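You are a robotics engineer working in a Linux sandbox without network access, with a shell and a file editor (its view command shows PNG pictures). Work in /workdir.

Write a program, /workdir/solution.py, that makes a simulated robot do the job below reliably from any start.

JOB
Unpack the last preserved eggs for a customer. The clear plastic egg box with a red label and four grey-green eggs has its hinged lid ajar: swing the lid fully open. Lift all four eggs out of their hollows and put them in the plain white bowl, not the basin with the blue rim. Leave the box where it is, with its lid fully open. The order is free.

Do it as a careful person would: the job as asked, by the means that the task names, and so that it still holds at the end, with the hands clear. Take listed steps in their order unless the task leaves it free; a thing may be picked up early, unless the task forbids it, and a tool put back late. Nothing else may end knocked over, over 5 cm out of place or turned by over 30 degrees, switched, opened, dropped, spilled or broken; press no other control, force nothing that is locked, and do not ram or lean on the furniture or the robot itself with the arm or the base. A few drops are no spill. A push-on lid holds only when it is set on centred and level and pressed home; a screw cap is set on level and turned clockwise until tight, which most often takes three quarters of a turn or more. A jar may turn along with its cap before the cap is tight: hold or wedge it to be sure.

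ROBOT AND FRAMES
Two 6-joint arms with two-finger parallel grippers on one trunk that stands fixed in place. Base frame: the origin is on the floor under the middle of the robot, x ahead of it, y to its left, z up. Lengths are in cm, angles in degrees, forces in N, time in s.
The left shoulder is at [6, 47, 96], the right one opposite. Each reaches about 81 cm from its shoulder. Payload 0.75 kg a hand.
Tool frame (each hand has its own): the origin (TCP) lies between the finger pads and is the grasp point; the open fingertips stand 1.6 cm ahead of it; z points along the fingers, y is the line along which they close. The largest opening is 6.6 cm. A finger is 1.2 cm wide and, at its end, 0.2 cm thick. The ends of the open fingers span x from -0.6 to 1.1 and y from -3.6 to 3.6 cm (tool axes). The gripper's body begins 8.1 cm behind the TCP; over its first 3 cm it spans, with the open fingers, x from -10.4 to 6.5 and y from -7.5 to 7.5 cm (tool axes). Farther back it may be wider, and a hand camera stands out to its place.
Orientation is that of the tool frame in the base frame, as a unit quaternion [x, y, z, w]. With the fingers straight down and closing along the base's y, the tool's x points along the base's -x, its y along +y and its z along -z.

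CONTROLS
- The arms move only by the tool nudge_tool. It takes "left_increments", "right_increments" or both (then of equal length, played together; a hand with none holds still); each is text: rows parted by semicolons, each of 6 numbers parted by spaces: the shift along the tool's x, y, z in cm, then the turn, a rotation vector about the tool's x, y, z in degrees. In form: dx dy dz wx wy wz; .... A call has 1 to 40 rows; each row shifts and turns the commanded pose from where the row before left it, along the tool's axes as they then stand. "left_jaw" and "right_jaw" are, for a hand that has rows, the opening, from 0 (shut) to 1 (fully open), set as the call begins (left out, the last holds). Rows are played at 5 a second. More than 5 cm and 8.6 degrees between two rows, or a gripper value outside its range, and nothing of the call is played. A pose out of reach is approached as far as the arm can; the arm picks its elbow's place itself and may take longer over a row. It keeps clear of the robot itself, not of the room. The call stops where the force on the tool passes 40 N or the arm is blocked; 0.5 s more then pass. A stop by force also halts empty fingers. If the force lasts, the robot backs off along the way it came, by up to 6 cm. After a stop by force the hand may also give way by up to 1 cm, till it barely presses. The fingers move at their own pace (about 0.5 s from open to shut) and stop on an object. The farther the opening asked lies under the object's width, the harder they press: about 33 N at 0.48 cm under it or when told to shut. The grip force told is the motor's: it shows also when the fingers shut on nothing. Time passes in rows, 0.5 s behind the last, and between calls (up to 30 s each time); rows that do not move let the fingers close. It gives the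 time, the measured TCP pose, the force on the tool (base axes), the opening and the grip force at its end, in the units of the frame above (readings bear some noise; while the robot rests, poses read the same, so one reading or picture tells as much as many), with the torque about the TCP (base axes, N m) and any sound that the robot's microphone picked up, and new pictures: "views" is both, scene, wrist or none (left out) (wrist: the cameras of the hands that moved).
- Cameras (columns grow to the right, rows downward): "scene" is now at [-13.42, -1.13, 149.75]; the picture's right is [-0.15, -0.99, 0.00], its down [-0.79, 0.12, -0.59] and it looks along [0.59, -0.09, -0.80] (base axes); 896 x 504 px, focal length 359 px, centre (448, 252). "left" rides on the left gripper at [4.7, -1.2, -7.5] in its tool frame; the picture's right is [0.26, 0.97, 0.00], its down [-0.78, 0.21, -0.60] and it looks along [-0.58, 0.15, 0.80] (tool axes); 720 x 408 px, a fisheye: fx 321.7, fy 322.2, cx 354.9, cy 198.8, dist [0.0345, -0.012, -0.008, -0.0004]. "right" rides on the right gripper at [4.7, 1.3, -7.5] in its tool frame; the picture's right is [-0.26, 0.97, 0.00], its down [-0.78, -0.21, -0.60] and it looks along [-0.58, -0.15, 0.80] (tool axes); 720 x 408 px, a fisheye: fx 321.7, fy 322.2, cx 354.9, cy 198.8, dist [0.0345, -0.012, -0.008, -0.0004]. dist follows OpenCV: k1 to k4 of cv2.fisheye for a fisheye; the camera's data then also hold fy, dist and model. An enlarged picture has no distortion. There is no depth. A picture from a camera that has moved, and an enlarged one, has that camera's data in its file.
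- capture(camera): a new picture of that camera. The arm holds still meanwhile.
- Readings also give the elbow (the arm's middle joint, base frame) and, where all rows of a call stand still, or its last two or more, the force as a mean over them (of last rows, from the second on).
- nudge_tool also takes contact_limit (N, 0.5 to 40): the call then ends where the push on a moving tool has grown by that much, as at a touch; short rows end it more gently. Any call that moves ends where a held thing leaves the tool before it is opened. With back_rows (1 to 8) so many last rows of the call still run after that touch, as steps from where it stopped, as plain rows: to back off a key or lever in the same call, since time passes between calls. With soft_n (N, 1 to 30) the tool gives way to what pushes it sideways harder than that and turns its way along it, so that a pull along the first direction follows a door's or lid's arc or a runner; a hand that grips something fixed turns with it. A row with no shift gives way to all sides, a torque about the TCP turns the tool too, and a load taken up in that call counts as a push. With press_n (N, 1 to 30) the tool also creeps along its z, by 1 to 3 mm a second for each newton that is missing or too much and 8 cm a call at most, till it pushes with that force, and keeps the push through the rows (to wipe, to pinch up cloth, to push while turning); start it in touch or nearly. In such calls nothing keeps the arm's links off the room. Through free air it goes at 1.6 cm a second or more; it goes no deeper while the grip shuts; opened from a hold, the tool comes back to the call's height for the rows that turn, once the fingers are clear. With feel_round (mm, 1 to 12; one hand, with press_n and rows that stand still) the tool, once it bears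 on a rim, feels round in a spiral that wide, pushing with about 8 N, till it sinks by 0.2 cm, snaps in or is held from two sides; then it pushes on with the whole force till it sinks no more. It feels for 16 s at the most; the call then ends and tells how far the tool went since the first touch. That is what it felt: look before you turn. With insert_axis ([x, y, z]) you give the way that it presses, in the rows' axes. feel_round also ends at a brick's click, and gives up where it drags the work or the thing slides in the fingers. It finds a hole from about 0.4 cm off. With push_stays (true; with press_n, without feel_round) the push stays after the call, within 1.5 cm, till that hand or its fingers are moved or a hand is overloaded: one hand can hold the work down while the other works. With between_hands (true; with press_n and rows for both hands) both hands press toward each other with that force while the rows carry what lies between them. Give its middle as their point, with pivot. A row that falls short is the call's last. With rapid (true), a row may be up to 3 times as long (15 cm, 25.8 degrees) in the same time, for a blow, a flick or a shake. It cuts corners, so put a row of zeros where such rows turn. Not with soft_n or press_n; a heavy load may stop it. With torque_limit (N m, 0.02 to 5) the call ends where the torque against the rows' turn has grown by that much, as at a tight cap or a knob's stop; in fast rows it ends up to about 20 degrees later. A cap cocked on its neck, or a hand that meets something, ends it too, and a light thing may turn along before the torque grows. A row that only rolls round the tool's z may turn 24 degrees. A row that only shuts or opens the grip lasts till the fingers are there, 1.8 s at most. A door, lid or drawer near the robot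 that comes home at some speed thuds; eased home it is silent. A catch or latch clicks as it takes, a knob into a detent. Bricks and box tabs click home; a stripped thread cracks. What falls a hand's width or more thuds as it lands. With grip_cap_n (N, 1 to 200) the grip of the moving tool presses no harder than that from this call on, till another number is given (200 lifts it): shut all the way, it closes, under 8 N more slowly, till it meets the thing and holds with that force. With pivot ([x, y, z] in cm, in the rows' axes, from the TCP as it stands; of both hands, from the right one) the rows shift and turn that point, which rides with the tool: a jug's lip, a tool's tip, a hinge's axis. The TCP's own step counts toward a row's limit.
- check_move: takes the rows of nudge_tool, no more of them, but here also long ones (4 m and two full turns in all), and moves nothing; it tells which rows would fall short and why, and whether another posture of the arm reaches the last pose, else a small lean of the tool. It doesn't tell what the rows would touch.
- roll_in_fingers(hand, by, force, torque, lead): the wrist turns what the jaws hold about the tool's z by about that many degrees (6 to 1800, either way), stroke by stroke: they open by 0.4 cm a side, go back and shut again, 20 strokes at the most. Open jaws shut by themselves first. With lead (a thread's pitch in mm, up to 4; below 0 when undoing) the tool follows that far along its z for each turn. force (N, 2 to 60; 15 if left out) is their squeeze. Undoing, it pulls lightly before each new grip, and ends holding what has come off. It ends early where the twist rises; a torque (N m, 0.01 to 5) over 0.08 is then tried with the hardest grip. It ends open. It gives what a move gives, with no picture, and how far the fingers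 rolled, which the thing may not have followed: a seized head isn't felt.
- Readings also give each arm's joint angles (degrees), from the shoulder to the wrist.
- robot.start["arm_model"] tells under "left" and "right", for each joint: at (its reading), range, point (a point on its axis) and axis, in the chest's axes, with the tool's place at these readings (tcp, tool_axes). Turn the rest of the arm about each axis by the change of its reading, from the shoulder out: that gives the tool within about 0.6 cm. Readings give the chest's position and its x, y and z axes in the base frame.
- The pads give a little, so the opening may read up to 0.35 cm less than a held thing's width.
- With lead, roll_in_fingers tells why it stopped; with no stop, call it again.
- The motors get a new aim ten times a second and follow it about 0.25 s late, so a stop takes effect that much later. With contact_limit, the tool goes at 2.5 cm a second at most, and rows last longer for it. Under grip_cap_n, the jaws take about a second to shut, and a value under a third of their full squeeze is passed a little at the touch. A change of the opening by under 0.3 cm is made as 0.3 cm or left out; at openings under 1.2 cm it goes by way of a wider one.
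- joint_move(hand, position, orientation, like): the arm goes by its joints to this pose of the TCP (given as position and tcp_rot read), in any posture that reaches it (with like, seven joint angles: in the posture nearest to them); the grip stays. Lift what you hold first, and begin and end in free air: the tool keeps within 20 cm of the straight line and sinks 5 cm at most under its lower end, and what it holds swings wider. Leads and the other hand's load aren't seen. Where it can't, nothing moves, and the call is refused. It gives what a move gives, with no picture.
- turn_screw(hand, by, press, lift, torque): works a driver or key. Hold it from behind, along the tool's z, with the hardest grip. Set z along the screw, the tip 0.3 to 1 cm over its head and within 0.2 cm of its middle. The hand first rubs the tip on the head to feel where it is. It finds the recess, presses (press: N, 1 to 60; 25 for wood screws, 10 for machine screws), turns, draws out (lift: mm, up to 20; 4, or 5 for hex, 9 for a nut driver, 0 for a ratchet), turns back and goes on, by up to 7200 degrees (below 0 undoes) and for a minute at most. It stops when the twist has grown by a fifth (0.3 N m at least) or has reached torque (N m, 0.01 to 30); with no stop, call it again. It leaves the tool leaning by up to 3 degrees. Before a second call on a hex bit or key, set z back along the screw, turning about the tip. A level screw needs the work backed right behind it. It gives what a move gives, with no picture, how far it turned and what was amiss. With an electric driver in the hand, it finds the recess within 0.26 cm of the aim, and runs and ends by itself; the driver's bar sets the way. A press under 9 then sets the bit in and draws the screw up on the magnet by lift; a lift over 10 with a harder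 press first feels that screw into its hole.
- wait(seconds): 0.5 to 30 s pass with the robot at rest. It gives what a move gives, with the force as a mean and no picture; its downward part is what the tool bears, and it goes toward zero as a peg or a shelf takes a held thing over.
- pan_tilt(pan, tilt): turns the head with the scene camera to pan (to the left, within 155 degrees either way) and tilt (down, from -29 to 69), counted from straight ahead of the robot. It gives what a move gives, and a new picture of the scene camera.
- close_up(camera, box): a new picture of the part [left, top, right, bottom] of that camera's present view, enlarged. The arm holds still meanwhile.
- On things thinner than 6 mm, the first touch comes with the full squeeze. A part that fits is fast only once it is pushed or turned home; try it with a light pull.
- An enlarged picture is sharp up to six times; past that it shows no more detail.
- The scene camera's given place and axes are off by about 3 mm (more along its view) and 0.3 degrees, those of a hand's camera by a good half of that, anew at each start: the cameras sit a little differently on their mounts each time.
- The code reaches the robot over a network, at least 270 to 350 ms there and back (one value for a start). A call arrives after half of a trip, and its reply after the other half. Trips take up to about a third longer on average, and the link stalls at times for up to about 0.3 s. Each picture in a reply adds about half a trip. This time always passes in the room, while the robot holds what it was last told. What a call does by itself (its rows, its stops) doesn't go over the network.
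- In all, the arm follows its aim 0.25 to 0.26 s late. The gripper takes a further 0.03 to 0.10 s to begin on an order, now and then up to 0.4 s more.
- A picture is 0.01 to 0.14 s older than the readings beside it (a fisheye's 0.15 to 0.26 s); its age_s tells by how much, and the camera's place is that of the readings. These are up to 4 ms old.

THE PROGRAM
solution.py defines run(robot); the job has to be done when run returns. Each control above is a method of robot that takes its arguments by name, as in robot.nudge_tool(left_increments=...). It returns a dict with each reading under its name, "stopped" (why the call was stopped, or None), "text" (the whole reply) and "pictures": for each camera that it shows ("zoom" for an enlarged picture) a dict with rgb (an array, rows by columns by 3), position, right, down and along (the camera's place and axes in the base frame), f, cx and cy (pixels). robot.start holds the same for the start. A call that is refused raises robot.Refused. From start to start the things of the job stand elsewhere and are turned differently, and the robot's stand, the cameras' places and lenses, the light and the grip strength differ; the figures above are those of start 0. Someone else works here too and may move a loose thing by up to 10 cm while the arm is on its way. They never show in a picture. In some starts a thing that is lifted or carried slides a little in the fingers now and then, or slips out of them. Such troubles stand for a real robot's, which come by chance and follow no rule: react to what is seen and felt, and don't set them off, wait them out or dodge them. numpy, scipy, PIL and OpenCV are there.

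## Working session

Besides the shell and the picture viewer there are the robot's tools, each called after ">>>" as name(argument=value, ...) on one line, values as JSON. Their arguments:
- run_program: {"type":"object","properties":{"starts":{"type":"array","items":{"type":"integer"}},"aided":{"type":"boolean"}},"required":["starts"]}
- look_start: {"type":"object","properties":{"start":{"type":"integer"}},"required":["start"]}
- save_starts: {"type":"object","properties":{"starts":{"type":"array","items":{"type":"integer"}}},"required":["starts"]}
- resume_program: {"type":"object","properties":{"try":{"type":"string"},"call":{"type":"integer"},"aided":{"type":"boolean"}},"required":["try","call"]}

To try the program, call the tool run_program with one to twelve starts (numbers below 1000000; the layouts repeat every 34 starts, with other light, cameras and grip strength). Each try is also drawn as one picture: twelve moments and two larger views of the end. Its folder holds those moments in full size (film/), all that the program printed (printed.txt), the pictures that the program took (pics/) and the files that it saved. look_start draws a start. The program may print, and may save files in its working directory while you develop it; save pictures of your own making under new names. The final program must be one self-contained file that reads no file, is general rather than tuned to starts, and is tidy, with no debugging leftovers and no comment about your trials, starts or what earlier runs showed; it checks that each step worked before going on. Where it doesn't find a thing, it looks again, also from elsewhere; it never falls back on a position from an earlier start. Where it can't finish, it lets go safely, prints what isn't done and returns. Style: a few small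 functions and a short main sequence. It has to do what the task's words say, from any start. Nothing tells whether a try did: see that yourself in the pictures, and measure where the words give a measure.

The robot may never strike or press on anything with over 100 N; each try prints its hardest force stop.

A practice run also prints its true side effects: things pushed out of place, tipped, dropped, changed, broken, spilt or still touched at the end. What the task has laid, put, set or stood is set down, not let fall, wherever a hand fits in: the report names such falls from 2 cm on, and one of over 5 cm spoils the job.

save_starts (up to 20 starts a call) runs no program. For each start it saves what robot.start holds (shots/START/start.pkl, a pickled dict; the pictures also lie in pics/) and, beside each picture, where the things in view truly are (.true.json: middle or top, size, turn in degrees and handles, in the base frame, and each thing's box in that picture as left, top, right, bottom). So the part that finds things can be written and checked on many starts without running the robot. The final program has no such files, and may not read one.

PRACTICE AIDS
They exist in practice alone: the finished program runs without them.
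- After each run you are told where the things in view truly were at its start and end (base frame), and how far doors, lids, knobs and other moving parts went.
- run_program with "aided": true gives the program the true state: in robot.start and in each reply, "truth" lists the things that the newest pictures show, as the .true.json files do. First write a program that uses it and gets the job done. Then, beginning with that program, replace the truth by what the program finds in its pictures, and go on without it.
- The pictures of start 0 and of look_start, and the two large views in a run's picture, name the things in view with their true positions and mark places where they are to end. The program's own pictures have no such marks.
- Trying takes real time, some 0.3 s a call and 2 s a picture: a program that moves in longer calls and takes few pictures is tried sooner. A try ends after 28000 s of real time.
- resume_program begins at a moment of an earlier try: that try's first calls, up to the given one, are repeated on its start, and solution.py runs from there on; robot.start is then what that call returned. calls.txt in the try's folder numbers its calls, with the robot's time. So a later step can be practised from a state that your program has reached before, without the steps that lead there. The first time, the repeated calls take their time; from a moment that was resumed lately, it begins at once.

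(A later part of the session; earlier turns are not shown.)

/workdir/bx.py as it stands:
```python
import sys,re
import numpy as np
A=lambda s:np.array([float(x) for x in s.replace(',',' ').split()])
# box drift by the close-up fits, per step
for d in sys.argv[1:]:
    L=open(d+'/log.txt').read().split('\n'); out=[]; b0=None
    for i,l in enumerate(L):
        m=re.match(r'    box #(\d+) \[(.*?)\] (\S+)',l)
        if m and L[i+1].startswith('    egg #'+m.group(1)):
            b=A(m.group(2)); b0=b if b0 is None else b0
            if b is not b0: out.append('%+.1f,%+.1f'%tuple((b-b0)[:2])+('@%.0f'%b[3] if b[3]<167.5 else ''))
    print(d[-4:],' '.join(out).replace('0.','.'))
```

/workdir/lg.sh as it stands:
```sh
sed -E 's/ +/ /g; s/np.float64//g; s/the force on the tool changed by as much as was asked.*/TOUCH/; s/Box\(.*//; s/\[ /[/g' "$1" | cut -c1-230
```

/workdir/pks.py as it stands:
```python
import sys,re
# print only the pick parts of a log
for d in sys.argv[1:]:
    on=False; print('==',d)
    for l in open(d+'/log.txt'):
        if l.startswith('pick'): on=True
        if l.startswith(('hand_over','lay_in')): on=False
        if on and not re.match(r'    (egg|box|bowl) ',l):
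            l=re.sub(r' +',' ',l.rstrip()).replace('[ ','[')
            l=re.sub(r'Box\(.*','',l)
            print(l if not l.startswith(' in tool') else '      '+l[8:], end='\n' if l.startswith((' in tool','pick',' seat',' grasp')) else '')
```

>>> run_program(starts=[2058,2062,2057,2064,2065,2066,2067,2068,2069,2070,2071,2072])

```text
start 2058: the program ran to its end; ended at 419 s after 228 calls; force stops 0; side effects: none; picture: runs/024_start2058/film.png
truly, at the start (base frame, cm): large egg box lid middle [49.8, 16.9, 92.2], turned to 23.6 degrees (shut 0.0, open 170.0); large preserved egg middle [45.6, 16.9, 87.5], turned -91.0 degrees; noodle bowl middle [45.7, -22.8, 89.2], turned -76.0 degrees; large preserved egg middle [45.7, 11.4, 87.5], turned 90.0 degrees; large preserved egg middle [45.7, 6.0, 87.5], turned -90.0 degrees; large preserved egg middle [51.4, 11.4, 87.5], turned 90.0 degrees; large egg box middle [48.5, 16.9, 86.4], turned -90.0 degrees; sweet rice cracker pack middle [48.6, 38.1, 89.2], turned -88.0 degrees; sweet rice cracker pack middle [48.4, 38.3, 86.7], turned -92.0 degrees; white tray middle [51.6, 43.5, 88.7], turned -89.0 degrees; sweet rice cracker pack middle [57.4, 38.6, 88.4], turned -86.0 degrees; sweet rice cracker pack middle [58.4, 38.6, 86.2], turned -89.0 degrees
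truly, at the end (base frame, cm): large egg box lid middle [60.6, 17.6, 86.4], turned to 170.0 degrees (shut 0.0, open 170.0); large preserved egg middle [42.1, -21.9, 90.3], turned -167.0 degrees; noodle bowl middle [45.7, -22.8, 89.2], turned -76.0 degrees; large preserved egg middle [49.2, -23.9, 90.1], turned 39.0 degrees; large preserved egg middle [44.8, -25.5, 89.2], turned -41.0 degrees; large preserved egg middle [46.2, -21.0, 88.2], turned 73.0 degrees; sweet rice cracker pack middle [48.6, 38.1, 89.2], turned -88.0 degrees; sweet rice cracker pack middle [48.4, 38.3, 86.7], turned -92.0 degrees; white tray middle [51.6, 43.5, 88.7], turned -89.0 degrees; milk biscuit roll middle [47.6, 67.1, 92.5], turned -90.0 degrees; milk biscuit roll middle [47.8, 63.7, 87.9], turned -90.0 degrees; sweet rice cracker pack middle [57.4, 38.6, 88.4], turned -86.0 degrees; sweet rice cracker pack middle [46.9, 74.7, 95.1], turned -168.0 degrees; egg cake pack middle [46.2, 74.6, 92.3], turned -88.0 degrees; milk biscuit roll middle [47.2, 70.5, 87.9], turned -90.0 degrees; sweet rice cracker pack middle [58.4, 38.6, 86.2], turned -89.0 degrees
truly, parts that move: large egg box lid turns from 0 (shut) to 170 (open) degrees: 23.6 at the start, 23.6 to 170 on the way, 170 at the end; cash drawer slides from 0 (shut) to 330 (open) mm: 0 at the start, 0 to 0 on the way, 0 at the end; one key slides from 0 (shut) to 2 (open) mm: -0 at the start, -0 to -0 on the way, -0 at the end; two key slides from 0 (shut) to 2 (open) mm: -0 at the start, -0 to -0 on the way, -0 at the end; three key slides from 0 (shut) to 2 (open) mm: -0 at the start, -0 to -0 on the way, -0 at the end; four key slides from 0 (shut) to 2 (open) mm: -0 at the start, -0 to -0 on the way, -0 at the end; five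 key slides from 0 (shut) to 2 (open) mm: -0 at the start, -0 to -0 on the way, -0 at the end; seven key slides from 0 (shut) to 2 (open) mm: -0 at the start, -0 to -0 on the way, -0 at the end

start 2062: the program ran to its end; ended at 418 s after 229 calls; force stops 0; side effects: none; picture: runs/024_start2062/film.png
truly, at the start (base frame, cm): large egg box lid middle [39.8, 16.9, 92.2], turned to 23.6 degrees (shut 0.0, open 170.0); large preserved egg middle [35.6, 16.9, 87.5], turned -91.0 degrees; noodle bowl middle [41.8, -17.6, 89.2], turned -30.0 degrees; large preserved egg middle [35.7, 11.5, 87.5], turned 90.0 degrees; large preserved egg middle [35.7, 6.1, 87.5], turned -90.0 degrees; large preserved egg middle [41.4, 11.5, 87.5], turned 90.0 degrees; sweet rice cracker pack middle [38.6, 38.1, 89.2], turned -88.0 degrees; sweet rice cracker pack middle [38.4, 38.3, 86.7], turned -92.0 degrees; large egg box middle [38.5, 16.9, 86.4], turned -90.0 degrees; sweet rice cracker pack middle [47.4, 38.6, 88.4], turned -86.0 degrees; white tray middle [41.6, 43.5, 88.7], turned -89.0 degrees; bottle cap middle [61.5, 37.4, 105.3], turned -78.0 degrees; sweet rice cracker pack middle [48.4, 38.6, 86.2], turned -89.0 degrees; bottle cap middle [61.3, 44.1, 105.3], turned -112.0 degrees; milk tea bottle middle [61.5, 37.4, 95.4], turned -78.0 degrees; one key middle [59.6, 16.4, 89.6], slid to -0.0 (shut 0.0, open 0.2)
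truly, at the end (base frame, cm): large egg box lid middle [50.3, 17.5, 86.4], turned to 170.0 degrees (shut 0.0, open 170.0); large preserved egg middle [42.4, -13.6, 90.5], turned -86.0 degrees; noodle bowl middle [41.7, -17.3, 89.2], turned -33.0 degrees; large preserved egg middle [40.7, -20.7, 90.0], turned 96.0 degrees; large preserved egg middle [38.9, -16.4, 89.4], turned -157.0 degrees; large preserved egg middle [43.3, -17.3, 88.1], turned -3.0 degrees; sweet rice cracker pack middle [38.6, 38.1, 89.2], turned -88.0 degrees; white tray middle [41.6, 43.5, 88.7], turned -89.0 degrees; sweet rice cracker pack middle [38.4, 38.3, 86.7], turned -92.0 degrees; milk biscuit roll middle [37.6, 67.1, 92.5], turned -90.0 degrees; sweet rice cracker pack middle [47.4, 38.6, 88.4], turned -86.0 degrees; milk biscuit roll middle [37.8, 63.7, 87.9], turned -90.0 degrees; bottle cap middle [61.3, 44.1, 105.3], turned -112.0 degrees; sweet rice cracker pack middle [48.4, 38.6, 86.2], turned -89.0 degrees; bottle cap middle [61.5, 37.4, 105.3], turned -78.0 degrees; sweet rice cracker pack middle [36.9, 74.8, 95.1], turned -168.0 degrees
truly, parts that move: large egg box lid turns from 0 (shut) to 170 (open) degrees: 23.6 at the start, 23.6 to 170 on the way, 170 at the end; one key slides from 0 (shut) to 2 (open) mm: -0 at the start, -0 to -0 on the way, -0 at the end; cash drawer slides from 0 (shut) to 330 (open) mm: 0 at the start, 0 to 0 on the way, 0 at the end; two key slides from 0 (shut) to 2 (open) mm: -0 at the start, -0 to -0 on the way, -0 at the end; three key slides from 0 (shut) to 2 (open) mm: -0 at the start, -0 to -0 on the way, -0 at the end; four key slides from 0 (shut) to 2 (open) mm: -0 at the start, -0 to -0 on the way, -0 at the end; five key slides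 from 0 (shut) to 2 (open) mm: -0 at the start, -0 to -0 on the way, -0 at the end; seven key slides from 0 (shut) to 2 (open) mm: -0 at the start, -0 to -0 on the way, -0 at the end

start 2057: the program ran to its end; ended at 404 s after 227 calls; force stops 0; side effects: none; picture: runs/024_start2057/film.png
truly, at the start (base frame, cm): large egg box lid middle [44.8, 16.9, 92.2], turned to 23.6 degrees (shut 0.0, open 170.0); large preserved egg middle [40.6, 16.9, 87.5], turned -91.0 degrees; noodle bowl middle [43.8, -9.5, 89.2], turned 2.0 degrees; large preserved egg middle [40.7, 11.5, 87.5], turned 90.0 degrees; large preserved egg middle [40.7, 6.1, 87.5], turned -90.0 degrees; large preserved egg middle [46.4, 11.5, 87.5], turned 90.0 degrees; large egg box middle [43.5, 16.9, 86.4], turned -90.0 degrees; sweet rice cracker pack middle [43.6, 38.1, 89.2], turned -88.0 degrees; sweet rice cracker pack middle [43.4, 38.3, 86.7], turned -92.0 degrees; white tray middle [46.6, 43.5, 88.7], turned -89.0 degrees; sweet rice cracker pack middle [52.4, 38.6, 88.4], turned -86.0 degrees; sweet rice cracker pack middle [53.4, 38.6, 86.2], turned -89.0 degrees; bottle cap middle [66.5, 37.4, 105.3], turned -78.0 degrees; reset key middle [64.6, 7.0, 89.6], slid to -0.0 (shut 0.0, open 0.2)
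truly, at the end (base frame, cm): large egg box lid middle [55.0, 16.8, 86.4], turned to 170.0 degrees (shut 0.0, open 170.0); large preserved egg middle [40.3, -7.6, 90.6], turned -165.0 degrees; noodle bowl middle [43.8, -9.5, 89.2], turned 2.0 degrees; large preserved egg middle [46.7, -11.2, 89.8], turned -26.0 degrees; large preserved egg middle [42.0, -11.8, 89.2], turned -98.0 degrees; large preserved egg middle [44.3, -7.7, 88.2], turned -26.0 degrees; sweet rice cracker pack middle [43.6, 38.1, 89.2], turned -88.0 degrees; sweet rice cracker pack middle [43.4, 38.3, 86.7], turned -92.0 degrees; white tray middle [46.6, 43.5, 88.7], turned -89.0 degrees; milk biscuit roll middle [42.6, 67.1, 92.5], turned -90.0 degrees; milk biscuit roll middle [42.8, 63.7, 87.9], turned -90.0 degrees; sweet rice cracker pack middle [52.4, 38.6, 88.4], turned -86.0 degrees; sweet rice cracker pack middle [41.9, 74.8, 95.1], turned -168.0 degrees; sweet rice cracker pack middle [53.4, 38.6, 86.2], turned -89.0 degrees; egg cake pack middle [41.2, 74.6, 92.3], turned -88.0 degrees; milk biscuit roll middle [42.2, 70.5, 87.9], turned -90.0 degrees
truly, parts that move: large egg box lid turns from 0 (shut) to 170 (open) degrees: 23.6 at the start, 23.6 to 170 on the way, 170 at the end; reset key slides from 0 (shut) to 2 (open) mm: -0 at the start, -0 to -0 on the way, -0 at the end; one key slides from 0 (shut) to 2 (open) mm: -0 at the start, -0 to -0 on the way, -0 at the end; cash drawer slides from 0 (shut) to 330 (open) mm: 0 at the start, 0 to 0 on the way, 0 at the end; two key slides from 0 (shut) to 2 (open) mm: -0 at the start, -0 to -0 on the way, -0 at the end; three key slides from 0 (shut) to 2 (open) mm: -0 at the start, -0 to -0 on the way, -0 at the end; four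 key slides from 0 (shut) to 2 (open) mm: -0 at the start, -0 to -0 on the way, -0 at the end; five key slides from 0 (shut) to 2 (open) mm: -0 at the start, -0 to -0 on the way, -0 at the end

start 2064: the program ran to its end; ended at 384 s after 206 calls; force stops 0; side effects: none; picture: runs/024_start2064/film.png
truly, at the start (base frame, cm): large egg box lid middle [49.8, 11.9, 92.2], turned to 23.6 degrees (shut 0.0, open 170.0); large preserved egg middle [45.6, 11.9, 87.5], turned -91.0 degrees; noodle bowl middle [50.8, -33.7, 89.2], turned 91.0 degrees; large preserved egg middle [45.7, 6.4, 87.5], turned 90.0 degrees; large preserved egg middle [45.7, 1.0, 87.5], turned -90.0 degrees; large preserved egg middle [51.4, 6.4, 87.5], turned 90.0 degrees; sweet rice cracker pack middle [46.9, 69.7, 95.1], turned -168.0 degrees; egg cake pack middle [46.2, 69.6, 92.3], turned -88.0 degrees; milk biscuit roll middle [47.6, 62.1, 92.5], turned -90.0 degrees; milk biscuit roll middle [47.2, 65.5, 87.9], turned -90.0 degrees; milk biscuit roll middle [47.2, 73.2, 87.9], turned -89.0 degrees; milk biscuit roll middle [47.8, 58.7, 87.9], turned -90.0 degrees; sesame biscuit roll middle [47.6, 81.0, 87.9], turned -87.0 degrees; sweet rice cracker pack middle [55.8, 73.0, 95.0], turned -174.0 degrees; egg cake pack middle [56.2, 72.2, 92.3], turned 2.0 degrees; large egg box middle [48.5, 11.9, 86.4], turned -90.0 degrees
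truly, at the end (base frame, cm): large egg box lid middle [61.1, 11.9, 86.4], turned to 170.0 degrees (shut 0.0, open 170.0); large preserved egg middle [48.1, -30.8, 90.5], turned 137.0 degrees; noodle bowl middle [50.8, -33.7, 89.2], turned 91.0 degrees; large preserved egg middle [52.8, -36.7, 90.0], turned -44.0 degrees; large preserved egg middle [48.2, -35.6, 89.7], turned -53.0 degrees; large preserved egg middle [51.9, -32.4, 88.1], turned 58.0 degrees; milk biscuit roll middle [47.6, 62.1, 92.5], turned -90.0 degrees; sweet rice cracker pack middle [48.6, 33.1, 89.2], turned -88.0 degrees; milk biscuit roll middle [47.8, 58.7, 87.9], turned -90.0 degrees; sweet rice cracker pack middle [46.9, 69.7, 95.1], turned -168.0 degrees; white tray middle [51.6, 38.5, 88.7], turned -89.0 degrees; sweet rice cracker pack middle [48.4, 33.3, 86.7], turned -92.0 degrees; egg cake pack middle [46.2, 69.6, 92.3], turned -88.0 degrees; milk biscuit roll middle [47.2, 65.5, 87.9], turned -90.0 degrees; sweet rice cracker pack middle [57.4, 33.6, 88.4], turned -86.0 degrees; milk biscuit roll middle [47.2, 73.2, 87.9], turned -89.0 degrees
truly, parts that move: large egg box lid turns from 0 (shut) to 170 (open) degrees: 23.6 at the start, 23.6 to 170 on the way, 170 at the end; cash drawer slides from 0 (shut) to 330 (open) mm: 0 at the start, 0 to 0 on the way, 0 at the end; one key slides from 0 (shut) to 2 (open) mm: -0 at the start, -0 to -0 on the way, -0 at the end; two key slides from 0 (shut) to 2 (open) mm: -0 at the start, -0 to -0 on the way, -0 at the end; three key slides from 0 (shut) to 2 (open) mm: -0 at the start, -0 to -0 on the way, -0 at the end; four key slides from 0 (shut) to 2 (open) mm: -0 at the start, -0 to -0 on the way, -0 at the end; five key slides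 from 0 (shut) to 2 (open) mm: -0 at the start, -0 to -0 on the way, -0 at the end; seven key slides from 0 (shut) to 2 (open) mm: -0 at the start, -0 to -0 on the way, -0 at the end
Setback: the left hand has not arrived

start 2065: the program ran to its end; ended at 413 s after 227 calls; force stops 0; side effects: none; picture: runs/024_start2065/film.png
truly, at the start (base frame, cm): large egg box lid middle [44.8, 11.9, 92.2], turned to 23.6 degrees (shut 0.0, open 170.0); large preserved egg middle [40.6, 11.9, 87.5], turned -91.0 degrees; noodle bowl middle [45.4, -32.0, 89.2], turned -123.0 degrees; large preserved egg middle [40.7, 6.5, 87.5], turned 90.0 degrees; large preserved egg middle [40.7, 1.1, 87.5], turned -90.0 degrees; large preserved egg middle [46.4, 6.5, 87.5], turned 90.0 degrees; large egg box middle [43.5, 11.9, 86.4], turned -90.0 degrees; sweet rice cracker pack middle [43.6, 33.1, 89.2], turned -88.0 degrees; sweet rice cracker pack middle [43.4, 33.3, 86.7], turned -92.0 degrees; white tray middle [46.6, 38.5, 88.7], turned -89.0 degrees; sweet rice cracker pack middle [52.4, 33.6, 88.4], turned -86.0 degrees; sweet rice cracker pack middle [53.4, 33.6, 86.2], turned -89.0 degrees; one key middle [64.6, 11.4, 89.6], slid to -0.0 (shut 0.0, open 0.2); two key middle [64.6, 9.1, 89.6], slid to -0.0 (shut 0.0, open 0.2); three key middle [64.6, 6.7, 89.6], slid to -0.0 (shut 0.0, open 0.2)
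truly, at the end (base frame, cm): large egg box lid middle [56.3, 12.0, 86.4], turned to 170.0 degrees (shut 0.0, open 170.0); large preserved egg middle [45.2, -35.8, 90.3], turned -86.0 degrees; noodle bowl middle [45.4, -32.0, 89.2], turned -123.0 degrees; large preserved egg middle [45.4, -28.4, 90.1], turned -88.0 degrees; large preserved egg middle [42.8, -32.2, 89.0], turned -149.0 degrees; large preserved egg middle [47.4, -32.2, 88.2], turned 94.0 degrees; milk biscuit roll middle [42.6, 62.1, 92.5], turned -90.0 degrees; sweet rice cracker pack middle [43.6, 33.1, 89.2], turned -88.0 degrees; milk biscuit roll middle [42.8, 58.7, 87.9], turned -90.0 degrees; white tray middle [46.6, 38.5, 88.7], turned -89.0 degrees; sweet rice cracker pack middle [43.4, 33.3, 86.7], turned -92.0 degrees; sweet rice cracker pack middle [41.9, 69.8, 95.1], turned -168.0 degrees; egg cake pack middle [41.2, 69.6, 92.3], turned -88.0 degrees; milk biscuit roll middle [42.2, 65.5, 87.9], turned -90.0 degrees; sweet rice cracker pack middle [52.4, 33.6, 88.4], turned -86.0 degrees; sweet rice cracker pack middle [53.4, 33.6, 86.2], turned -89.0 degrees
truly, parts that move: large egg box lid turns from 0 (shut) to 170 (open) degrees: 23.6 at the start, 23.6 to 170 on the way, 170 at the end; one key slides from 0 (shut) to 2 (open) mm: -0 at the start, -0 to -0 on the way, -0 at the end; two key slides from 0 (shut) to 2 (open) mm: -0 at the start, -0 to -0 on the way, -0 at the end; three key slides from 0 (shut) to 2 (open) mm: -0 at the start, -0 to -0 on the way, -0 at the end; cash drawer slides from 0 (shut) to 330 (open) mm: 0 at the start, 0 to 0 on the way, 0 at the end; four key slides from 0 (shut) to 2 (open) mm: -0 at the start, -0 to -0 on the way, -0 at the end; five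 key slides from 0 (shut) to 2 (open) mm: -0 at the start, -0 to -0 on the way, -0 at the end; seven key slides from 0 (shut) to 2 (open) mm: -0 at the start, -0 to -0 on the way, -0 at the end

start 2066: the program ran to its end; ended at 429 s after 230 calls; force stops 0; side effects: none; picture: runs/024_start2066/film.png
truly, at the start (base frame, cm): large egg box lid middle [44.8, 16.9, 92.2], turned to 23.6 degrees (shut 0.0, open 170.0); large preserved egg middle [40.6, 16.9, 87.5], turned -91.0 degrees; noodle bowl middle [42.9, -10.0, 89.2], turned -5.0 degrees; large preserved egg middle [40.7, 11.5, 87.5], turned 90.0 degrees; large preserved egg middle [40.7, 6.1, 87.5], turned -90.0 degrees; large preserved egg middle [46.4, 11.5, 87.5], turned 90.0 degrees; large egg box middle [43.5, 16.9, 86.4], turned -90.0 degrees; sweet rice cracker pack middle [43.6, 38.1, 89.2], turned -88.0 degrees; sweet rice cracker pack middle [43.4, 38.3, 86.7], turned -92.0 degrees; white tray middle [46.6, 43.5, 88.7], turned -89.0 degrees; sweet rice cracker pack middle [52.4, 38.6, 88.4], turned -86.0 degrees; sweet rice cracker pack middle [53.4, 38.6, 86.2], turned -89.0 degrees; bottle cap middle [66.5, 37.4, 105.3], turned -78.0 degrees; one key middle [64.6, 16.4, 89.6], slid to -0.0 (shut 0.0, open 0.2); two key middle [64.6, 14.1, 89.6], slid to -0.0 (shut 0.0, open 0.2); three key middle [64.6, 11.7, 89.6], slid to -0.0 (shut 0.0, open 0.2)
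truly, at the end (base frame, cm): large egg box lid middle [56.1, 17.3, 86.4], turned to 170.0 degrees (shut 0.0, open 170.0); large preserved egg middle [45.4, -12.8, 90.3], turned 137.0 degrees; noodle bowl middle [42.9, -10.0, 89.2], turned -5.0 degrees; large preserved egg middle [40.1, -7.4, 90.3], turned -43.0 degrees; large preserved egg middle [40.9, -11.9, 89.1], turned -127.0 degrees; large preserved egg middle [44.3, -8.5, 88.3], turned -19.0 degrees; sweet rice cracker pack middle [43.6, 38.1, 89.2], turned -88.0 degrees; sweet rice cracker pack middle [43.4, 38.3, 86.7], turned -92.0 degrees; white tray middle [46.6, 43.5, 88.7], turned -89.0 degrees; milk biscuit roll middle [42.6, 67.1, 92.5], turned -90.0 degrees; milk biscuit roll middle [42.8, 63.7, 87.9], turned -90.0 degrees; sweet rice cracker pack middle [52.4, 38.6, 88.4], turned -86.0 degrees; sweet rice cracker pack middle [41.9, 74.8, 95.1], turned -168.0 degrees; sweet rice cracker pack middle [53.4, 38.6, 86.2], turned -89.0 degrees; egg cake pack middle [41.2, 74.6, 92.3], turned -88.0 degrees; milk biscuit roll middle [42.2, 70.5, 87.9], turned -90.0 degrees
truly, parts that move: large egg box lid turns from 0 (shut) to 170 (open) degrees: 23.6 at the start, 23.6 to 170 on the way, 170 at the end; one key slides from 0 (shut) to 2 (open) mm: -0 at the start, -0 to -0 on the way, -0 at the end; two key slides from 0 (shut) to 2 (open) mm: -0 at the start, -0 to -0 on the way, -0 at the end; three key slides from 0 (shut) to 2 (open) mm: -0 at the start, -0 to -0 on the way, -0 at the end; cash drawer slides from 0 (shut) to 330 (open) mm: 0 at the start, 0 to 0 on the way, 0 at the end; four key slides from 0 (shut) to 2 (open) mm: -0 at the start, -0 to -0 on the way, -0 at the end; five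 key slides from 0 (shut) to 2 (open) mm: -0 at the start, -0 to -0 on the way, -0 at the end; seven key slides from 0 (shut) to 2 (open) mm: -0 at the start, -0 to -0 on the way, -0 at the end

start 2067: the program ran to its end; ended at 421 s after 229 calls; force stops 0; side effects: none; picture: runs/024_start2067/film.png
truly, at the start (base frame, cm): large egg box lid middle [44.8, 16.9, 92.2], turned to 23.6 degrees (shut 0.0, open 170.0); large preserved egg middle [40.6, 16.9, 87.5], turned -91.0 degrees; noodle bowl middle [48.1, -19.0, 89.2], turned 99.0 degrees; large preserved egg middle [40.7, 11.5, 87.5], turned 90.0 degrees; large preserved egg middle [40.7, 6.1, 87.5], turned -90.0 degrees; large preserved egg middle [46.4, 11.5, 87.5], turned 90.0 degrees; sweet rice cracker pack middle [43.6, 38.1, 89.2], turned -88.0 degrees; sweet rice cracker pack middle [43.4, 38.3, 86.7], turned -92.0 degrees; large egg box middle [43.5, 16.9, 86.4], turned -90.0 degrees; white tray middle [46.6, 43.5, 88.7], turned -89.0 degrees; sweet rice cracker pack middle [52.4, 38.6, 88.4], turned -86.0 degrees; sweet rice cracker pack middle [53.4, 38.6, 86.2], turned -89.0 degrees; bottle cap middle [66.5, 37.4, 105.3], turned -78.0 degrees; bottle cap middle [66.3, 44.1, 105.3], turned -112.0 degrees; milk tea bottle middle [66.5, 37.4, 95.4], turned -78.0 degrees; one key middle [64.6, 16.4, 89.6], slid to -0.0 (shut 0.0, open 0.2)
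truly, at the end (base frame, cm): large egg box lid middle [55.7, 17.2, 86.4], turned to 170.0 degrees (shut 0.0, open 170.0); large preserved egg middle [46.4, -15.6, 90.5], turned 121.0 degrees; noodle bowl middle [48.0, -19.1, 89.2], turned 98.0 degrees; large preserved egg middle [49.3, -22.5, 90.1], turned -71.0 degrees; large preserved egg middle [45.4, -20.0, 89.3], turned 171.0 degrees; large preserved egg middle [49.5, -18.2, 88.1], turned 72.0 degrees; sweet rice cracker pack middle [43.6, 38.1, 89.2], turned -88.0 degrees; sweet rice cracker pack middle [43.4, 38.3, 86.7], turned -92.0 degrees; white tray middle [46.6, 43.5, 88.7], turned -89.0 degrees; milk biscuit roll middle [42.6, 67.1, 92.5], turned -90.0 degrees; milk biscuit roll middle [42.8, 63.7, 87.9], turned -90.0 degrees; sweet rice cracker pack middle [52.4, 38.6, 88.4], turned -86.0 degrees; sweet rice cracker pack middle [41.9, 74.8, 95.1], turned -168.0 degrees; egg cake pack middle [41.2, 74.6, 92.3], turned -88.0 degrees; sweet rice cracker pack middle [53.4, 38.6, 86.2], turned -89.0 degrees; milk biscuit roll middle [42.2, 70.5, 87.9], turned -90.0 degrees
truly, parts that move: large egg box lid turns from 0 (shut) to 170 (open) degrees: 23.6 at the start, 23.6 to 170 on the way, 170 at the end; one key slides from 0 (shut) to 2 (open) mm: -0 at the start, -0 to -0 on the way, -0 at the end; cash drawer slides from 0 (shut) to 330 (open) mm: 0 at the start, 0 to 0 on the way, 0 at the end; two key slides from 0 (shut) to 2 (open) mm: -0 at the start, -0 to -0 on the way, -0 at the end; three key slides from 0 (shut) to 2 (open) mm: -0 at the start, -0 to -0 on the way, -0 at the end; four key slides from 0 (shut) to 2 (open) mm: -0 at the start, -0 to -0 on the way, -0 at the end; five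 key slides from 0 (shut) to 2 (open) mm: -0 at the start, -0 to -0 on the way, -0 at the end; seven key slides from 0 (shut) to 2 (open) mm: -0 at the start, -0 to -0 on the way, -0 at the end

start 2068: the program ran to its end; ended at 433 s after 226 calls; force stops 0; side effects: none; picture: runs/024_start2068/film.png
truly, at the start (base frame, cm): large egg box lid middle [39.8, 21.9, 92.2], turned to 23.6 degrees (shut 0.0, open 170.0); large preserved egg middle [35.6, 21.9, 87.5], turned -91.0 degrees; noodle bowl middle [42.1, -14.1, 89.2], turned -87.0 degrees; large preserved egg middle [35.7, 16.4, 87.5], turned 90.0 degrees; large preserved egg middle [35.7, 11.1, 87.5], turned -90.0 degrees; large preserved egg middle [41.4, 16.4, 87.5], turned 90.0 degrees; large egg box middle [38.5, 21.9, 86.4], turned -90.0 degrees; sweet rice cracker pack middle [38.6, 43.1, 89.2], turned -88.0 degrees; sweet rice cracker pack middle [38.4, 43.3, 86.7], turned -92.0 degrees; sweet rice cracker pack middle [47.4, 43.6, 88.4], turned -86.0 degrees; white tray middle [41.6, 48.5, 88.7], turned -89.0 degrees; one key middle [59.7, 21.4, 89.6], slid to -0.0 (shut 0.0, open 0.2); two key middle [59.7, 19.0, 89.6], slid to -0.0 (shut 0.0, open 0.2); three key middle [59.7, 16.7, 89.6], slid to -0.0 (shut 0.0, open 0.2); sweet rice cracker pack middle [48.4, 43.6, 86.2], turned -89.0 degrees; add key middle [59.7, 14.3, 89.6], slid to -0.0 (shut 0.0, open 0.2)
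truly, at the end (base frame, cm): large egg box lid middle [50.2, 20.3, 87.1], turned to 170.0 degrees (shut 0.0, open 170.0); large preserved egg middle [41.9, -10.3, 90.4], turned 101.0 degrees; noodle bowl middle [42.1, -14.1, 89.2], turned -87.0 degrees; large preserved egg middle [42.2, -17.7, 90.1], turned 99.0 degrees; large preserved egg middle [39.3, -14.1, 89.1], turned -135.0 degrees; large preserved egg middle [44.0, -13.8, 88.2], turned 61.0 degrees; sweet rice cracker pack middle [38.6, 43.1, 89.2], turned -88.0 degrees; sweet rice cracker pack middle [38.4, 43.3, 86.7], turned -92.0 degrees; white tray middle [41.6, 48.5, 88.7], turned -89.0 degrees; sweet rice cracker pack middle [47.4, 43.6, 88.4], turned -86.0 degrees; sweet rice cracker pack middle [48.4, 43.6, 86.2], turned -89.0 degrees; bottle cap middle [61.5, 42.4, 105.3], turned -78.0 degrees; bottle cap middle [61.3, 49.1, 105.3], turned -112.0 degrees; milk biscuit roll middle [37.6, 72.1, 92.5], turned -90.0 degrees; milk biscuit roll middle [37.8, 68.7, 87.9], turned -90.0 degrees; large egg box middle [37.1, 20.5, 87.3], turned -91.0 degrees
truly, parts that move: large egg box lid turns from 0 (shut) to 170 (open) degrees: 23.6 at the start, 23.6 to 170 on the way, 170 at the end; one key slides from 0 (shut) to 2 (open) mm: -0 at the start, -0 to -0 on the way, -0 at the end; two key slides from 0 (shut) to 2 (open) mm: -0 at the start, -0 to -0 on the way, -0 at the end; three key slides from 0 (shut) to 2 (open) mm: -0 at the start, -0 to -0 on the way, -0 at the end; add key slides from 0 (shut) to 2 (open) mm: -0 at the start, -0 to -0 on the way, -0 at the end; cash drawer slides from 0 (shut) to 330 (open) mm: 0 at the start, 0 to 0 on the way, 0 at the end; four key slides from 0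 (shut) to 2 (open) mm: -0 at the start, -0 to -0 on the way, -0 at the end; five key slides from 0 (shut) to 2 (open) mm: -0 at the start, -0 to -0 on the way, -0 at the end

start 2069: the program ran to its end; ended at 402 s after 227 calls; force stops 0; side effects: none; picture: runs/024_start2069/film.png
truly, at the start (base frame, cm): large egg box lid middle [44.8, 11.9, 92.2], turned to 23.6 degrees (shut 0.0, open 170.0); large preserved egg middle [40.6, 11.9, 87.5], turned -91.0 degrees; noodle bowl middle [43.7, -22.6, 89.2], turned -67.0 degrees; large preserved egg middle [40.7, 6.5, 87.5], turned 90.0 degrees; large preserved egg middle [40.7, 1.1, 87.5], turned -90.0 degrees; large preserved egg middle [46.4, 6.5, 87.5], turned 90.0 degrees; large egg box middle [43.5, 11.9, 86.4], turned -90.0 degrees; sweet rice cracker pack middle [43.6, 33.1, 89.2], turned -88.0 degrees; sweet rice cracker pack middle [43.4, 33.3, 86.7], turned -92.0 degrees; white tray middle [46.6, 38.5, 88.7], turned -89.0 degrees; sweet rice cracker pack middle [52.4, 33.6, 88.4], turned -86.0 degrees; sweet rice cracker pack middle [53.4, 33.6, 86.2], turned -89.0 degrees; bottle cap middle [66.5, 32.4, 105.3], turned -78.0 degrees; one key middle [64.6, 11.4, 89.6], slid to -0.0 (shut 0.0, open 0.2); two key middle [64.6, 9.1, 89.6], slid to -0.0 (shut 0.0, open 0.2); three key middle [64.6, 6.7, 89.6], slid to -0.0 (shut 0.0, open 0.2)
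truly, at the end (base frame, cm): large egg box lid middle [56.6, 12.2, 86.4], turned to 170.0 degrees (shut 0.0, open 170.0); large preserved egg middle [42.1, -18.9, 90.6], turned 120.0 degrees; noodle bowl middle [43.7, -22.6, 89.2], turned -67.0 degrees; large preserved egg middle [44.6, -26.0, 89.9], turned -70.0 degrees; large preserved egg middle [40.7, -23.4, 89.4], turned -155.0 degrees; large preserved egg middle [45.0, -21.6, 88.1], turned -73.0 degrees; milk biscuit roll middle [42.6, 62.1, 92.5], turned -90.0 degrees; sweet rice cracker pack middle [43.6, 33.1, 89.2], turned -88.0 degrees; white tray middle [46.6, 38.5, 88.7], turned -89.0 degrees; milk biscuit roll middle [42.8, 58.7, 87.9], turned -90.0 degrees; sweet rice cracker pack middle [43.4, 33.3, 86.7], turned -92.0 degrees; sweet rice cracker pack middle [41.9, 69.8, 95.1], turned -168.0 degrees; egg cake pack middle [41.2, 69.6, 92.3], turned -88.0 degrees; milk biscuit roll middle [42.2, 65.5, 87.9], turned -90.0 degrees; sweet rice cracker pack middle [52.4, 33.6, 88.4], turned -86.0 degrees; sweet rice cracker pack middle [53.4, 33.6, 86.2], turned -89.0 degrees
truly, parts that move: large egg box lid turns from 0 (shut) to 170 (open) degrees: 23.6 at the start, 23.6 to 170 on the way, 170 at the end; one key slides from 0 (shut) to 2 (open) mm: -0 at the start, -0 to -0 on the way, -0 at the end; two key slides from 0 (shut) to 2 (open) mm: -0 at the start, -0 to -0 on the way, -0 at the end; three key slides from 0 (shut) to 2 (open) mm: -0 at the start, -0 to -0 on the way, -0 at the end; cash drawer slides from 0 (shut) to 330 (open) mm: 0 at the start, 0 to 0 on the way, 0 at the end; four key slides from 0 (shut) to 2 (open) mm: -0 at the start, -0 to -0 on the way, -0 at the end; five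 key slides from 0 (shut) to 2 (open) mm: -0 at the start, -0 to -0 on the way, -0 at the end; seven key slides from 0 (shut) to 2 (open) mm: -0 at the start, -0 to -0 on the way, -0 at the end

start 2070: the program ran to its end; ended at 417 s after 228 calls; force stops 0; side effects: none; picture: runs/024_start2070/film.png
truly, at the start (base frame, cm): large egg box lid middle [44.8, 16.9, 92.2], turned to 23.6 degrees (shut 0.0, open 170.0); large preserved egg middle [40.6, 16.9, 87.5], turned -91.0 degrees; noodle bowl middle [49.7, -24.3, 89.2], turned -177.0 degrees; large preserved egg middle [40.7, 11.4, 87.5], turned 90.0 degrees; large preserved egg middle [40.7, 6.1, 87.5], turned -90.0 degrees; large preserved egg middle [46.4, 11.4, 87.5], turned 90.0 degrees; sweet rice cracker pack middle [43.6, 38.1, 89.2], turned -88.0 degrees; large egg box middle [43.5, 16.9, 86.4], turned -90.0 degrees; sweet rice cracker pack middle [43.4, 38.3, 86.7], turned -92.0 degrees; white tray middle [46.6, 43.5, 88.7], turned -89.0 degrees; sweet rice cracker pack middle [52.4, 38.6, 88.4], turned -86.0 degrees; sweet rice cracker pack middle [53.4, 38.6, 86.2], turned -89.0 degrees; bottle cap middle [66.5, 37.4, 105.3], turned -78.0 degrees; bottle cap middle [66.3, 44.1, 105.3], turned -112.0 degrees; milk tea bottle middle [66.5, 37.4, 95.4], turned -78.0 degrees; one key middle [64.7, 16.4, 89.6], slid to -0.0 (shut 0.0, open 0.2)
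truly, at the end (base frame, cm): large egg box lid middle [55.8, 17.3, 86.4], turned to 170.0 degrees (shut 0.0, open 170.0); large preserved egg middle [50.2, -20.5, 90.4], turned 87.0 degrees; noodle bowl middle [49.7, -24.3, 89.2], turned -177.0 degrees; large preserved egg middle [49.3, -27.9, 90.1], turned 88.0 degrees; large preserved egg middle [52.1, -24.5, 88.7], turned 171.0 degrees; large preserved egg middle [47.6, -23.9, 88.4], turned -5.0 degrees; sweet rice cracker pack middle [43.6, 38.1, 89.2], turned -88.0 degrees; sweet rice cracker pack middle [43.4, 38.3, 86.7], turned -92.0 degrees; white tray middle [46.6, 43.5, 88.7], turned -89.0 degrees; milk biscuit roll middle [42.6, 67.1, 92.5], turned -90.0 degrees; milk biscuit roll middle [42.8, 63.7, 87.9], turned -90.0 degrees; sweet rice cracker pack middle [52.4, 38.6, 88.4], turned -86.0 degrees; sweet rice cracker pack middle [41.9, 74.7, 95.1], turned -168.0 degrees; sweet rice cracker pack middle [53.4, 38.6, 86.2], turned -89.0 degrees; egg cake pack middle [41.2, 74.6, 92.3], turned -88.0 degrees; milk biscuit roll middle [42.2, 70.5, 87.9], turned -90.0 degrees
truly, parts that move: large egg box lid turns from 0 (shut) to 170 (open) degrees: 23.6 at the start, 23.6 to 170 on the way, 170 at the end; one key slides from 0 (shut) to 2 (open) mm: -0 at the start, -0 to -0 on the way, -0 at the end; cash drawer slides from 0 (shut) to 330 (open) mm: 0 at the start, 0 to 0 on the way, 0 at the end; two key slides from 0 (shut) to 2 (open) mm: -0 at the start, -0 to -0 on the way, -0 at the end; three key slides from 0 (shut) to 2 (open) mm: -0 at the start, -0 to -0 on the way, -0 at the end; four key slides from 0 (shut) to 2 (open) mm: -0 at the start, -0 to -0 on the way, -0 at the end; five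 key slides from 0 (shut) to 2 (open) mm: -0 at the start, -0 to -0 on the way, -0 at the end; seven key slides from 0 (shut) to 2 (open) mm: -0 at the start, -0 to -0 on the way, -0 at the end

start 2071: the program ran to its end; ended at 396 s after 229 calls; force stops 0; side effects: none; picture: runs/024_start2071/film.png
truly, at the start (base frame, cm): large egg box lid middle [44.8, 21.9, 92.2], turned to 23.6 degrees (shut 0.0, open 170.0); large preserved egg middle [40.6, 21.9, 87.5], turned -91.0 degrees; noodle bowl middle [44.2, -19.8, 89.2], turned 100.0 degrees; large preserved egg middle [40.7, 16.5, 87.5], turned 90.0 degrees; large preserved egg middle [40.7, 11.1, 87.5], turned -90.0 degrees; large preserved egg middle [46.4, 16.5, 87.5], turned 90.0 degrees; large egg box middle [43.5, 21.9, 86.4], turned -90.0 degrees; sweet rice cracker pack middle [43.6, 43.1, 89.2], turned -88.0 degrees; sweet rice cracker pack middle [43.4, 43.3, 86.7], turned -92.0 degrees; sweet rice cracker pack middle [52.4, 43.6, 88.4], turned -86.0 degrees; white tray middle [46.6, 48.5, 88.7], turned -89.0 degrees; sweet rice cracker pack middle [53.4, 43.6, 86.2], turned -89.0 degrees; bottle cap middle [66.5, 42.4, 105.3], turned -78.0 degrees; one key middle [64.6, 21.4, 89.6], slid to -0.0 (shut 0.0, open 0.2); two key middle [64.6, 19.1, 89.6], slid to -0.0 (shut 0.0, open 0.2); three key middle [64.6, 16.7, 89.6], slid to -0.0 (shut 0.0, open 0.2)
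truly, at the end (base frame, cm): large egg box lid middle [55.9, 21.9, 86.4], turned to 170.0 degrees (shut 0.0, open 170.0); large preserved egg middle [43.6, -15.8, 90.2], turned 90.0 degrees; noodle bowl middle [44.0, -19.6, 89.2], turned 99.0 degrees; large preserved egg middle [44.1, -23.3, 90.2], turned -83.0 degrees; large preserved egg middle [41.2, -19.7, 89.1], turned -177.0 degrees; large preserved egg middle [45.9, -19.4, 88.2], turned 15.0 degrees; sweet rice cracker pack middle [43.6, 43.1, 89.2], turned -88.0 degrees; sweet rice cracker pack middle [43.4, 43.3, 86.7], turned -92.0 degrees; white tray middle [46.6, 48.5, 88.7], turned -89.0 degrees; sweet rice cracker pack middle [52.4, 43.6, 88.4], turned -86.0 degrees; milk biscuit roll middle [42.6, 72.1, 92.5], turned -90.0 degrees; milk biscuit roll middle [42.8, 68.7, 87.9], turned -90.0 degrees; sweet rice cracker pack middle [53.4, 43.6, 86.2], turned -89.0 degrees; large egg box middle [42.8, 22.3, 86.8], turned -92.0 degrees; bottle cap middle [66.3, 49.1, 105.3], turned -112.0 degrees; bottle cap middle [66.5, 42.4, 105.3], turned -78.0 degrees
truly, parts that move: large egg box lid turns from 0 (shut) to 170 (open) degrees: 23.6 at the start, 23.6 to 170 on the way, 170 at the end; one key slides from 0 (shut) to 2 (open) mm: -0 at the start, -0 to -0 on the way, -0 at the end; two key slides from 0 (shut) to 2 (open) mm: -0 at the start, -0 to -0 on the way, -0 at the end; three key slides from 0 (shut) to 2 (open) mm: -0 at the start, -0 to -0 on the way, -0 at the end; cash drawer slides from 0 (shut) to 330 (open) mm: 0 at the start, 0 to 0 on the way, 0 at the end; add key slides from 0 (shut) to 2 (open) mm: -0 at the start, -0 to -0 on the way, -0 at the end; four key slides from 0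 (shut) to 2 (open) mm: -0 at the start, -0 to -0 on the way, -0 at the end; five key slides from 0 (shut) to 2 (open) mm: -0 at the start, -0 to -0 on the way, -0 at the end

start 2072: the program ran to its end; ended at 417 s after 226 calls; force stops 0; side effects: none; picture: runs/024_start2072/film.png
truly, at the start (base frame, cm): large egg box lid middle [49.8, 16.9, 92.2], turned to 23.6 degrees (shut 0.0, open 170.0); large preserved egg middle [45.6, 16.9, 87.5], turned -91.0 degrees; noodle bowl middle [48.8, -14.7, 89.2], turned 118.0 degrees; large preserved egg middle [45.7, 11.4, 87.5], turned 90.0 degrees; large preserved egg middle [45.7, 6.0, 87.5], turned -90.0 degrees; large preserved egg middle [51.4, 11.4, 87.5], turned 90.0 degrees; large egg box middle [48.5, 16.9, 86.4], turned -90.0 degrees; sweet rice cracker pack middle [48.6, 38.1, 89.2], turned -88.0 degrees; sweet rice cracker pack middle [48.4, 38.3, 86.7], turned -92.0 degrees; white tray middle [51.6, 43.5, 88.7], turned -89.0 degrees; sweet rice cracker pack middle [57.4, 38.6, 88.4], turned -86.0 degrees; sweet rice cracker pack middle [58.4, 38.6, 86.2], turned -89.0 degrees
truly, at the end (base frame, cm): large egg box lid middle [61.0, 16.8, 86.4], turned to 170.0 degrees (shut 0.0, open 170.0); large preserved egg middle [49.0, -10.7, 90.6], turned 115.0 degrees; noodle bowl middle [48.9, -14.8, 89.2], turned 117.0 degrees; large preserved egg middle [49.0, -18.2, 89.9], turned 97.0 degrees; large preserved egg middle [51.4, -14.3, 88.9], turned 179.0 degrees; large preserved egg middle [46.9, -14.4, 88.3], turned -1.0 degrees; sweet rice cracker pack middle [48.6, 38.1, 89.2], turned -88.0 degrees; sweet rice cracker pack middle [48.4, 38.3, 86.7], turned -92.0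 degrees; white tray middle [51.6, 43.5, 88.7], turned -89.0 degrees; milk biscuit roll middle [47.6, 67.1, 92.5], turned -90.0 degrees; milk biscuit roll middle [47.8, 63.7, 87.9], turned -90.0 degrees; sweet rice cracker pack middle [46.9, 74.7, 95.1], turned -168.0 degrees; sweet rice cracker pack middle [57.4, 38.6, 88.4], turned -86.0 degrees; egg cake pack middle [46.2, 74.6, 92.3], turned -88.0 degrees; milk biscuit roll middle [47.2, 70.5, 87.9], turned -90.0 degrees; sweet rice cracker pack middle [58.4, 38.6, 86.2], turned -89.0 degrees
truly, parts that move: large egg box lid turns from 0 (shut) to 170 (open) degrees: 23.6 at the start, 23.6 to 170 on the way, 170 at the end; one key slides from 0 (shut) to 2 (open) mm: -0 at the start, -0 to -0 on the way, -0 at the end; cash drawer slides from 0 (shut) to 330 (open) mm: 0 at the start, 0 to 0 on the way, 0 at the end; two key slides from 0 (shut) to 2 (open) mm: -0 at the start, -0 to -0 on the way, -0 at the end; three key slides from 0 (shut) to 2 (open) mm: -0 at the start, -0 to -0 on the way, -0 at the end; four key slides from 0 (shut) to 2 (open) mm: -0 at the start, -0 to -0 on the way, -0 at the end; five key slides from 0 (shut) to 2 (open) mm: -0 at the start, -0 to -0 on the way, -0 at the end; seven key slides from 0 (shut) to 2 (open) mm: -0 at the start, -0 to -0 on the way, -0 at the end
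```

```bash
cd /workdir; python bx.py runs/024_*; bash lg.sh runs/024_start2064/log.txt | grep -B14 -A12 PRINT | grep -v "^ egg"; python pks.py runs/024_start2068 | tail -24;  bash lg.sh runs/024_start2068/log.txt | grep "^ box"
```

```text
2057 -.3,-.1 -.3,-.1 -.6,+.0 -.9,+.2 -1.7,+.0
2058 -.1,-.0 +.0,+.2 -.6,+.2 -1.0,+.5 -1.0,+.7
2062 -.1,+.0 -.2,+.0 -.5,+.2 -.7,+.4 -.6,+.6
2064 -.4,-.0 -.4,+.1 -.3,-.1 -.4,+.0 -.7,+.0
2065 -.4,+.0 -.4,+.1 -.3,+.0 -.3,+.0 -.3,+.0
2066 -.4,+.0 -.4,+.0 -.3,-.0 -.5,+.2 -.6,+.4
2067 -.2,-.1 -.4,+.1@165 -.9,-.1 -1.1,+.1 -1.0,+.2
2068 -.1,-.0 -.2,-.1 -.8,+.1 -1.1,+.4 -.7,-1.3
2069 -.2,+.0 -.1,-.1 +.1,-.0 -.0,+.2 -.0,+.3
2070 -.2,-.0 -.5,+.3 -.3,-.1 -.5,+.1 -1.0,+.5
2071 +.1,+.0@164 -.3,+.2 -.3,-.2 -.4,-.1 -.8,+.3
2072 -.2,-.1 -.2,-.1 -.1,-.2 -.1,-.2 -.5,-.0
 in tool [0.3 -0.14 2.64]
 #23 53s l [50.82 6.18 89.53] F [-22 22 -2] w 4.7 0.1 
 in tool [0.36 -0.09 2.1 ]
 #25 55s l [51.08 6.05 89.05] F [-8 8 3] w 4.7 0.0 
 in tool [0.36 -0.06 1.56]
 #27 58s l [51.23 5.96 88.6 ] F [-5 4 4] w 4.7 0.0 
 in tool [0.38 -0.09 1.11]
 #29 60s l [51.25 5.95 88.59] F [-9 9 3] w 4.39 11.1 
 #30 62s l [51.26 5.95 88.58] F [-9 8 3] w 4.39 10.7 
 #31 64s l [50.5 6.91 92.23] F [-2 2 -10] w 4.39 10.8 
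PRINT Setback: the left hand has not arrived
back_off
 #32 66s l [49.1 8.35 99.5 ] F [16 -15 0] w 4.39 10.7 
hand_over 
 #33 71s l [48.59 2.88 102.81] F [-14 9 -3] w 4.39 11.0 
 #34 75s r [48.25 -5.63 107.09] F [-17 -11 -4] w 6.59 0.0 
 in tool [0. -0.13 10.09]
 #36 78s r [48.7 -1.11 103.55] F [-18 -13 -4] w 6.59 0.0 
 in tool [0.35 0.28 4.36]
 #38 80s r [48.58 0.35 102.86] F [-18 -15 -2] w 6.59 0.2 
 #75 147s l [36.03 11.87 88.76] F [2 -2 7] w 4.81 0.1       [0.39 -0.26 2. ]
 #77 150s l [35.98 11.75 88.13] F [4 -2 7] w 4.78 0.1       [0.42 -0.17 1.32]
 #79 152s l [35.95 11.71 87.98] F [6 -7 12] w 4.81 0.0       [0.36 -0.15 1.26]
 #81 158s l [35.89 11.77 87.86] F [-6 6 6] w 4.47 9.7 #82 160s l [35.92 11.73 87.85] F [-10 15 6] w 4.49 9.4 #83 162s l [35.57 11.67 92.44] F [0 1 -9] w 4.44 8.9 seat left [0.32 -0.1 0.99]
pick [35.22 17.46 87.4 ]
 grasp left z [0. 0. -1.] x [-1. 0. 0.]
 #121 236s l [34.28 17.67 96.68] F [2 -3 6] w 6.55 0.1       [-1.51 -0.19 9.72]
 #123 238s l [36.14 17.28 91.82] F [1 1 4] w 4.64 0.2       [0.6 -0.11 4.96]
 #125 241s l [36.04 17.29 90.21] F [3 -2 7] w 4.64 0.0       [0.59 -0.18 3.34]
 #127 243s l [35.76 17.35 89.52] F [3 -2 6] w 4.64 0.0       [0.34 -0.27 2.68]
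 #129 245s l [35.78 17.29 88.81] F [3 -2 8] w 4.64 0.2       [0.41 -0.09 1.85]
 #131 248s l [35.73 17.26 88.26] F [4 -2 8] w 4.64 0.1       [0.4 -0.05 1.28]
 #133 250s l [35.75 17.24 88.21] F [7 -5 18] w 4.67 0.9       [0.38 -0.07 1.23]
 #135 252s l [35.76 17.26 88.2 ] F [5 -3 16] w 4.52 9.3 #136 254s l [35.75 17.25 88.2 ] F [4 -1 12] w 4.52 8.7 #137 256s l [35.2 17.48 92.96] F [-1 1 -10] w 4.47 9.2 seat left [0.32 -0.09 1.36]
pick [34.99 23.26 87.4 ]
 grasp left z [0. 0. -1.] x [-1. 0.01 0. ]
 #175 336s l [34.09 23.5 96.62] F [2 -1 7] w 6.58 0.1       [-1.33 -0.1 9.81]
 #177 339s l [35.82 23.19 91.77] F [0 0 6] w 4.81 0.0       [0.63 -0.16 4.88]
 #179 341s l [35.56 23.1 90.22] F [2 -2 6] w 4.81 0.0       [0.44 -0.14 3.37]
 #181 344s l [35.52 23.08 89.36] F [3 -1 7] w 4.81 0.2       [0.47 -0.19 2.5 ]
 #183 346s l [35.29 23.13 88.88] F [3 -1 7] w 4.81 0.1       [0.21 -0.25 2.11]
 #185 348s l [35.38 23.03 88.16] F [2 -2 6] w 4.81 0.0       [0.34 -0.21 1.32]
 #187 350s l [35.38 23.05 87.68] F [3 -2 7] w 4.81 0.1       [0.35 -0.28 0.78]
 #189 358s l [35.33 23.06 87.6 ] F [1 -1 7] w 4.38 9.1 #190 359s l [35.33 23.05 87.6 ] F [-8 7 4] w 4.38 9.2 #191 362s l [35.05 23.04 93.01] F [0 0 -10] w 4.29 9.1 seat left [0.38 -0.13 0.38]
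 box #4 [45.17 22.15 -0.75 22.02] 0.58
 box #4 [45.13 25.25 -0.69 178.55] 0.52
 box #5 [44.94 22.31 -0.07 23.95] 0.64
 box #7 [44.95 22.07 -1.54 23.95] 0.57
 box #7 [45.08 22.2 -0.76 22.64] 0.57
 box #13 [44.95 21.04 0.58 27.44] 0.45
 box #13 [44.63 22.27 -0.05 172.66] 0.59
 box #14 [44.79 22.28 -0.04 170.42] 0.71
 box #65 [44.89 21.8 -0.54 24.75] 0.45
 box #65 [44.65 22.29 -0.05 172.72] 0.59
 box #66 [44.71 22.25 0.48 170.31] 0.70
 box #119 [44.38 21.08 -1.5 27.33] 0.45
 box #119 [44.36 22.44 -0.04 170.85] 0.61
 box #120 [44.15 22.41 -0.05 170.36] 0.70
 box #173 [43.89 22.66 -0.73 28.38] 0.45
 box #173 [43.96 22.73 -0.64 169.9 ] 0.61
 box #174 [43.84 22.66 -0.62 169.79] 0.71
 box #225 [44.53 19.3 -0.45 23.49] 0.42
 box #225 [44.41 21.06 -1.1 175.18] 0.56
 box #226 [44.24 21. -1.3 173.85] 0.53
```

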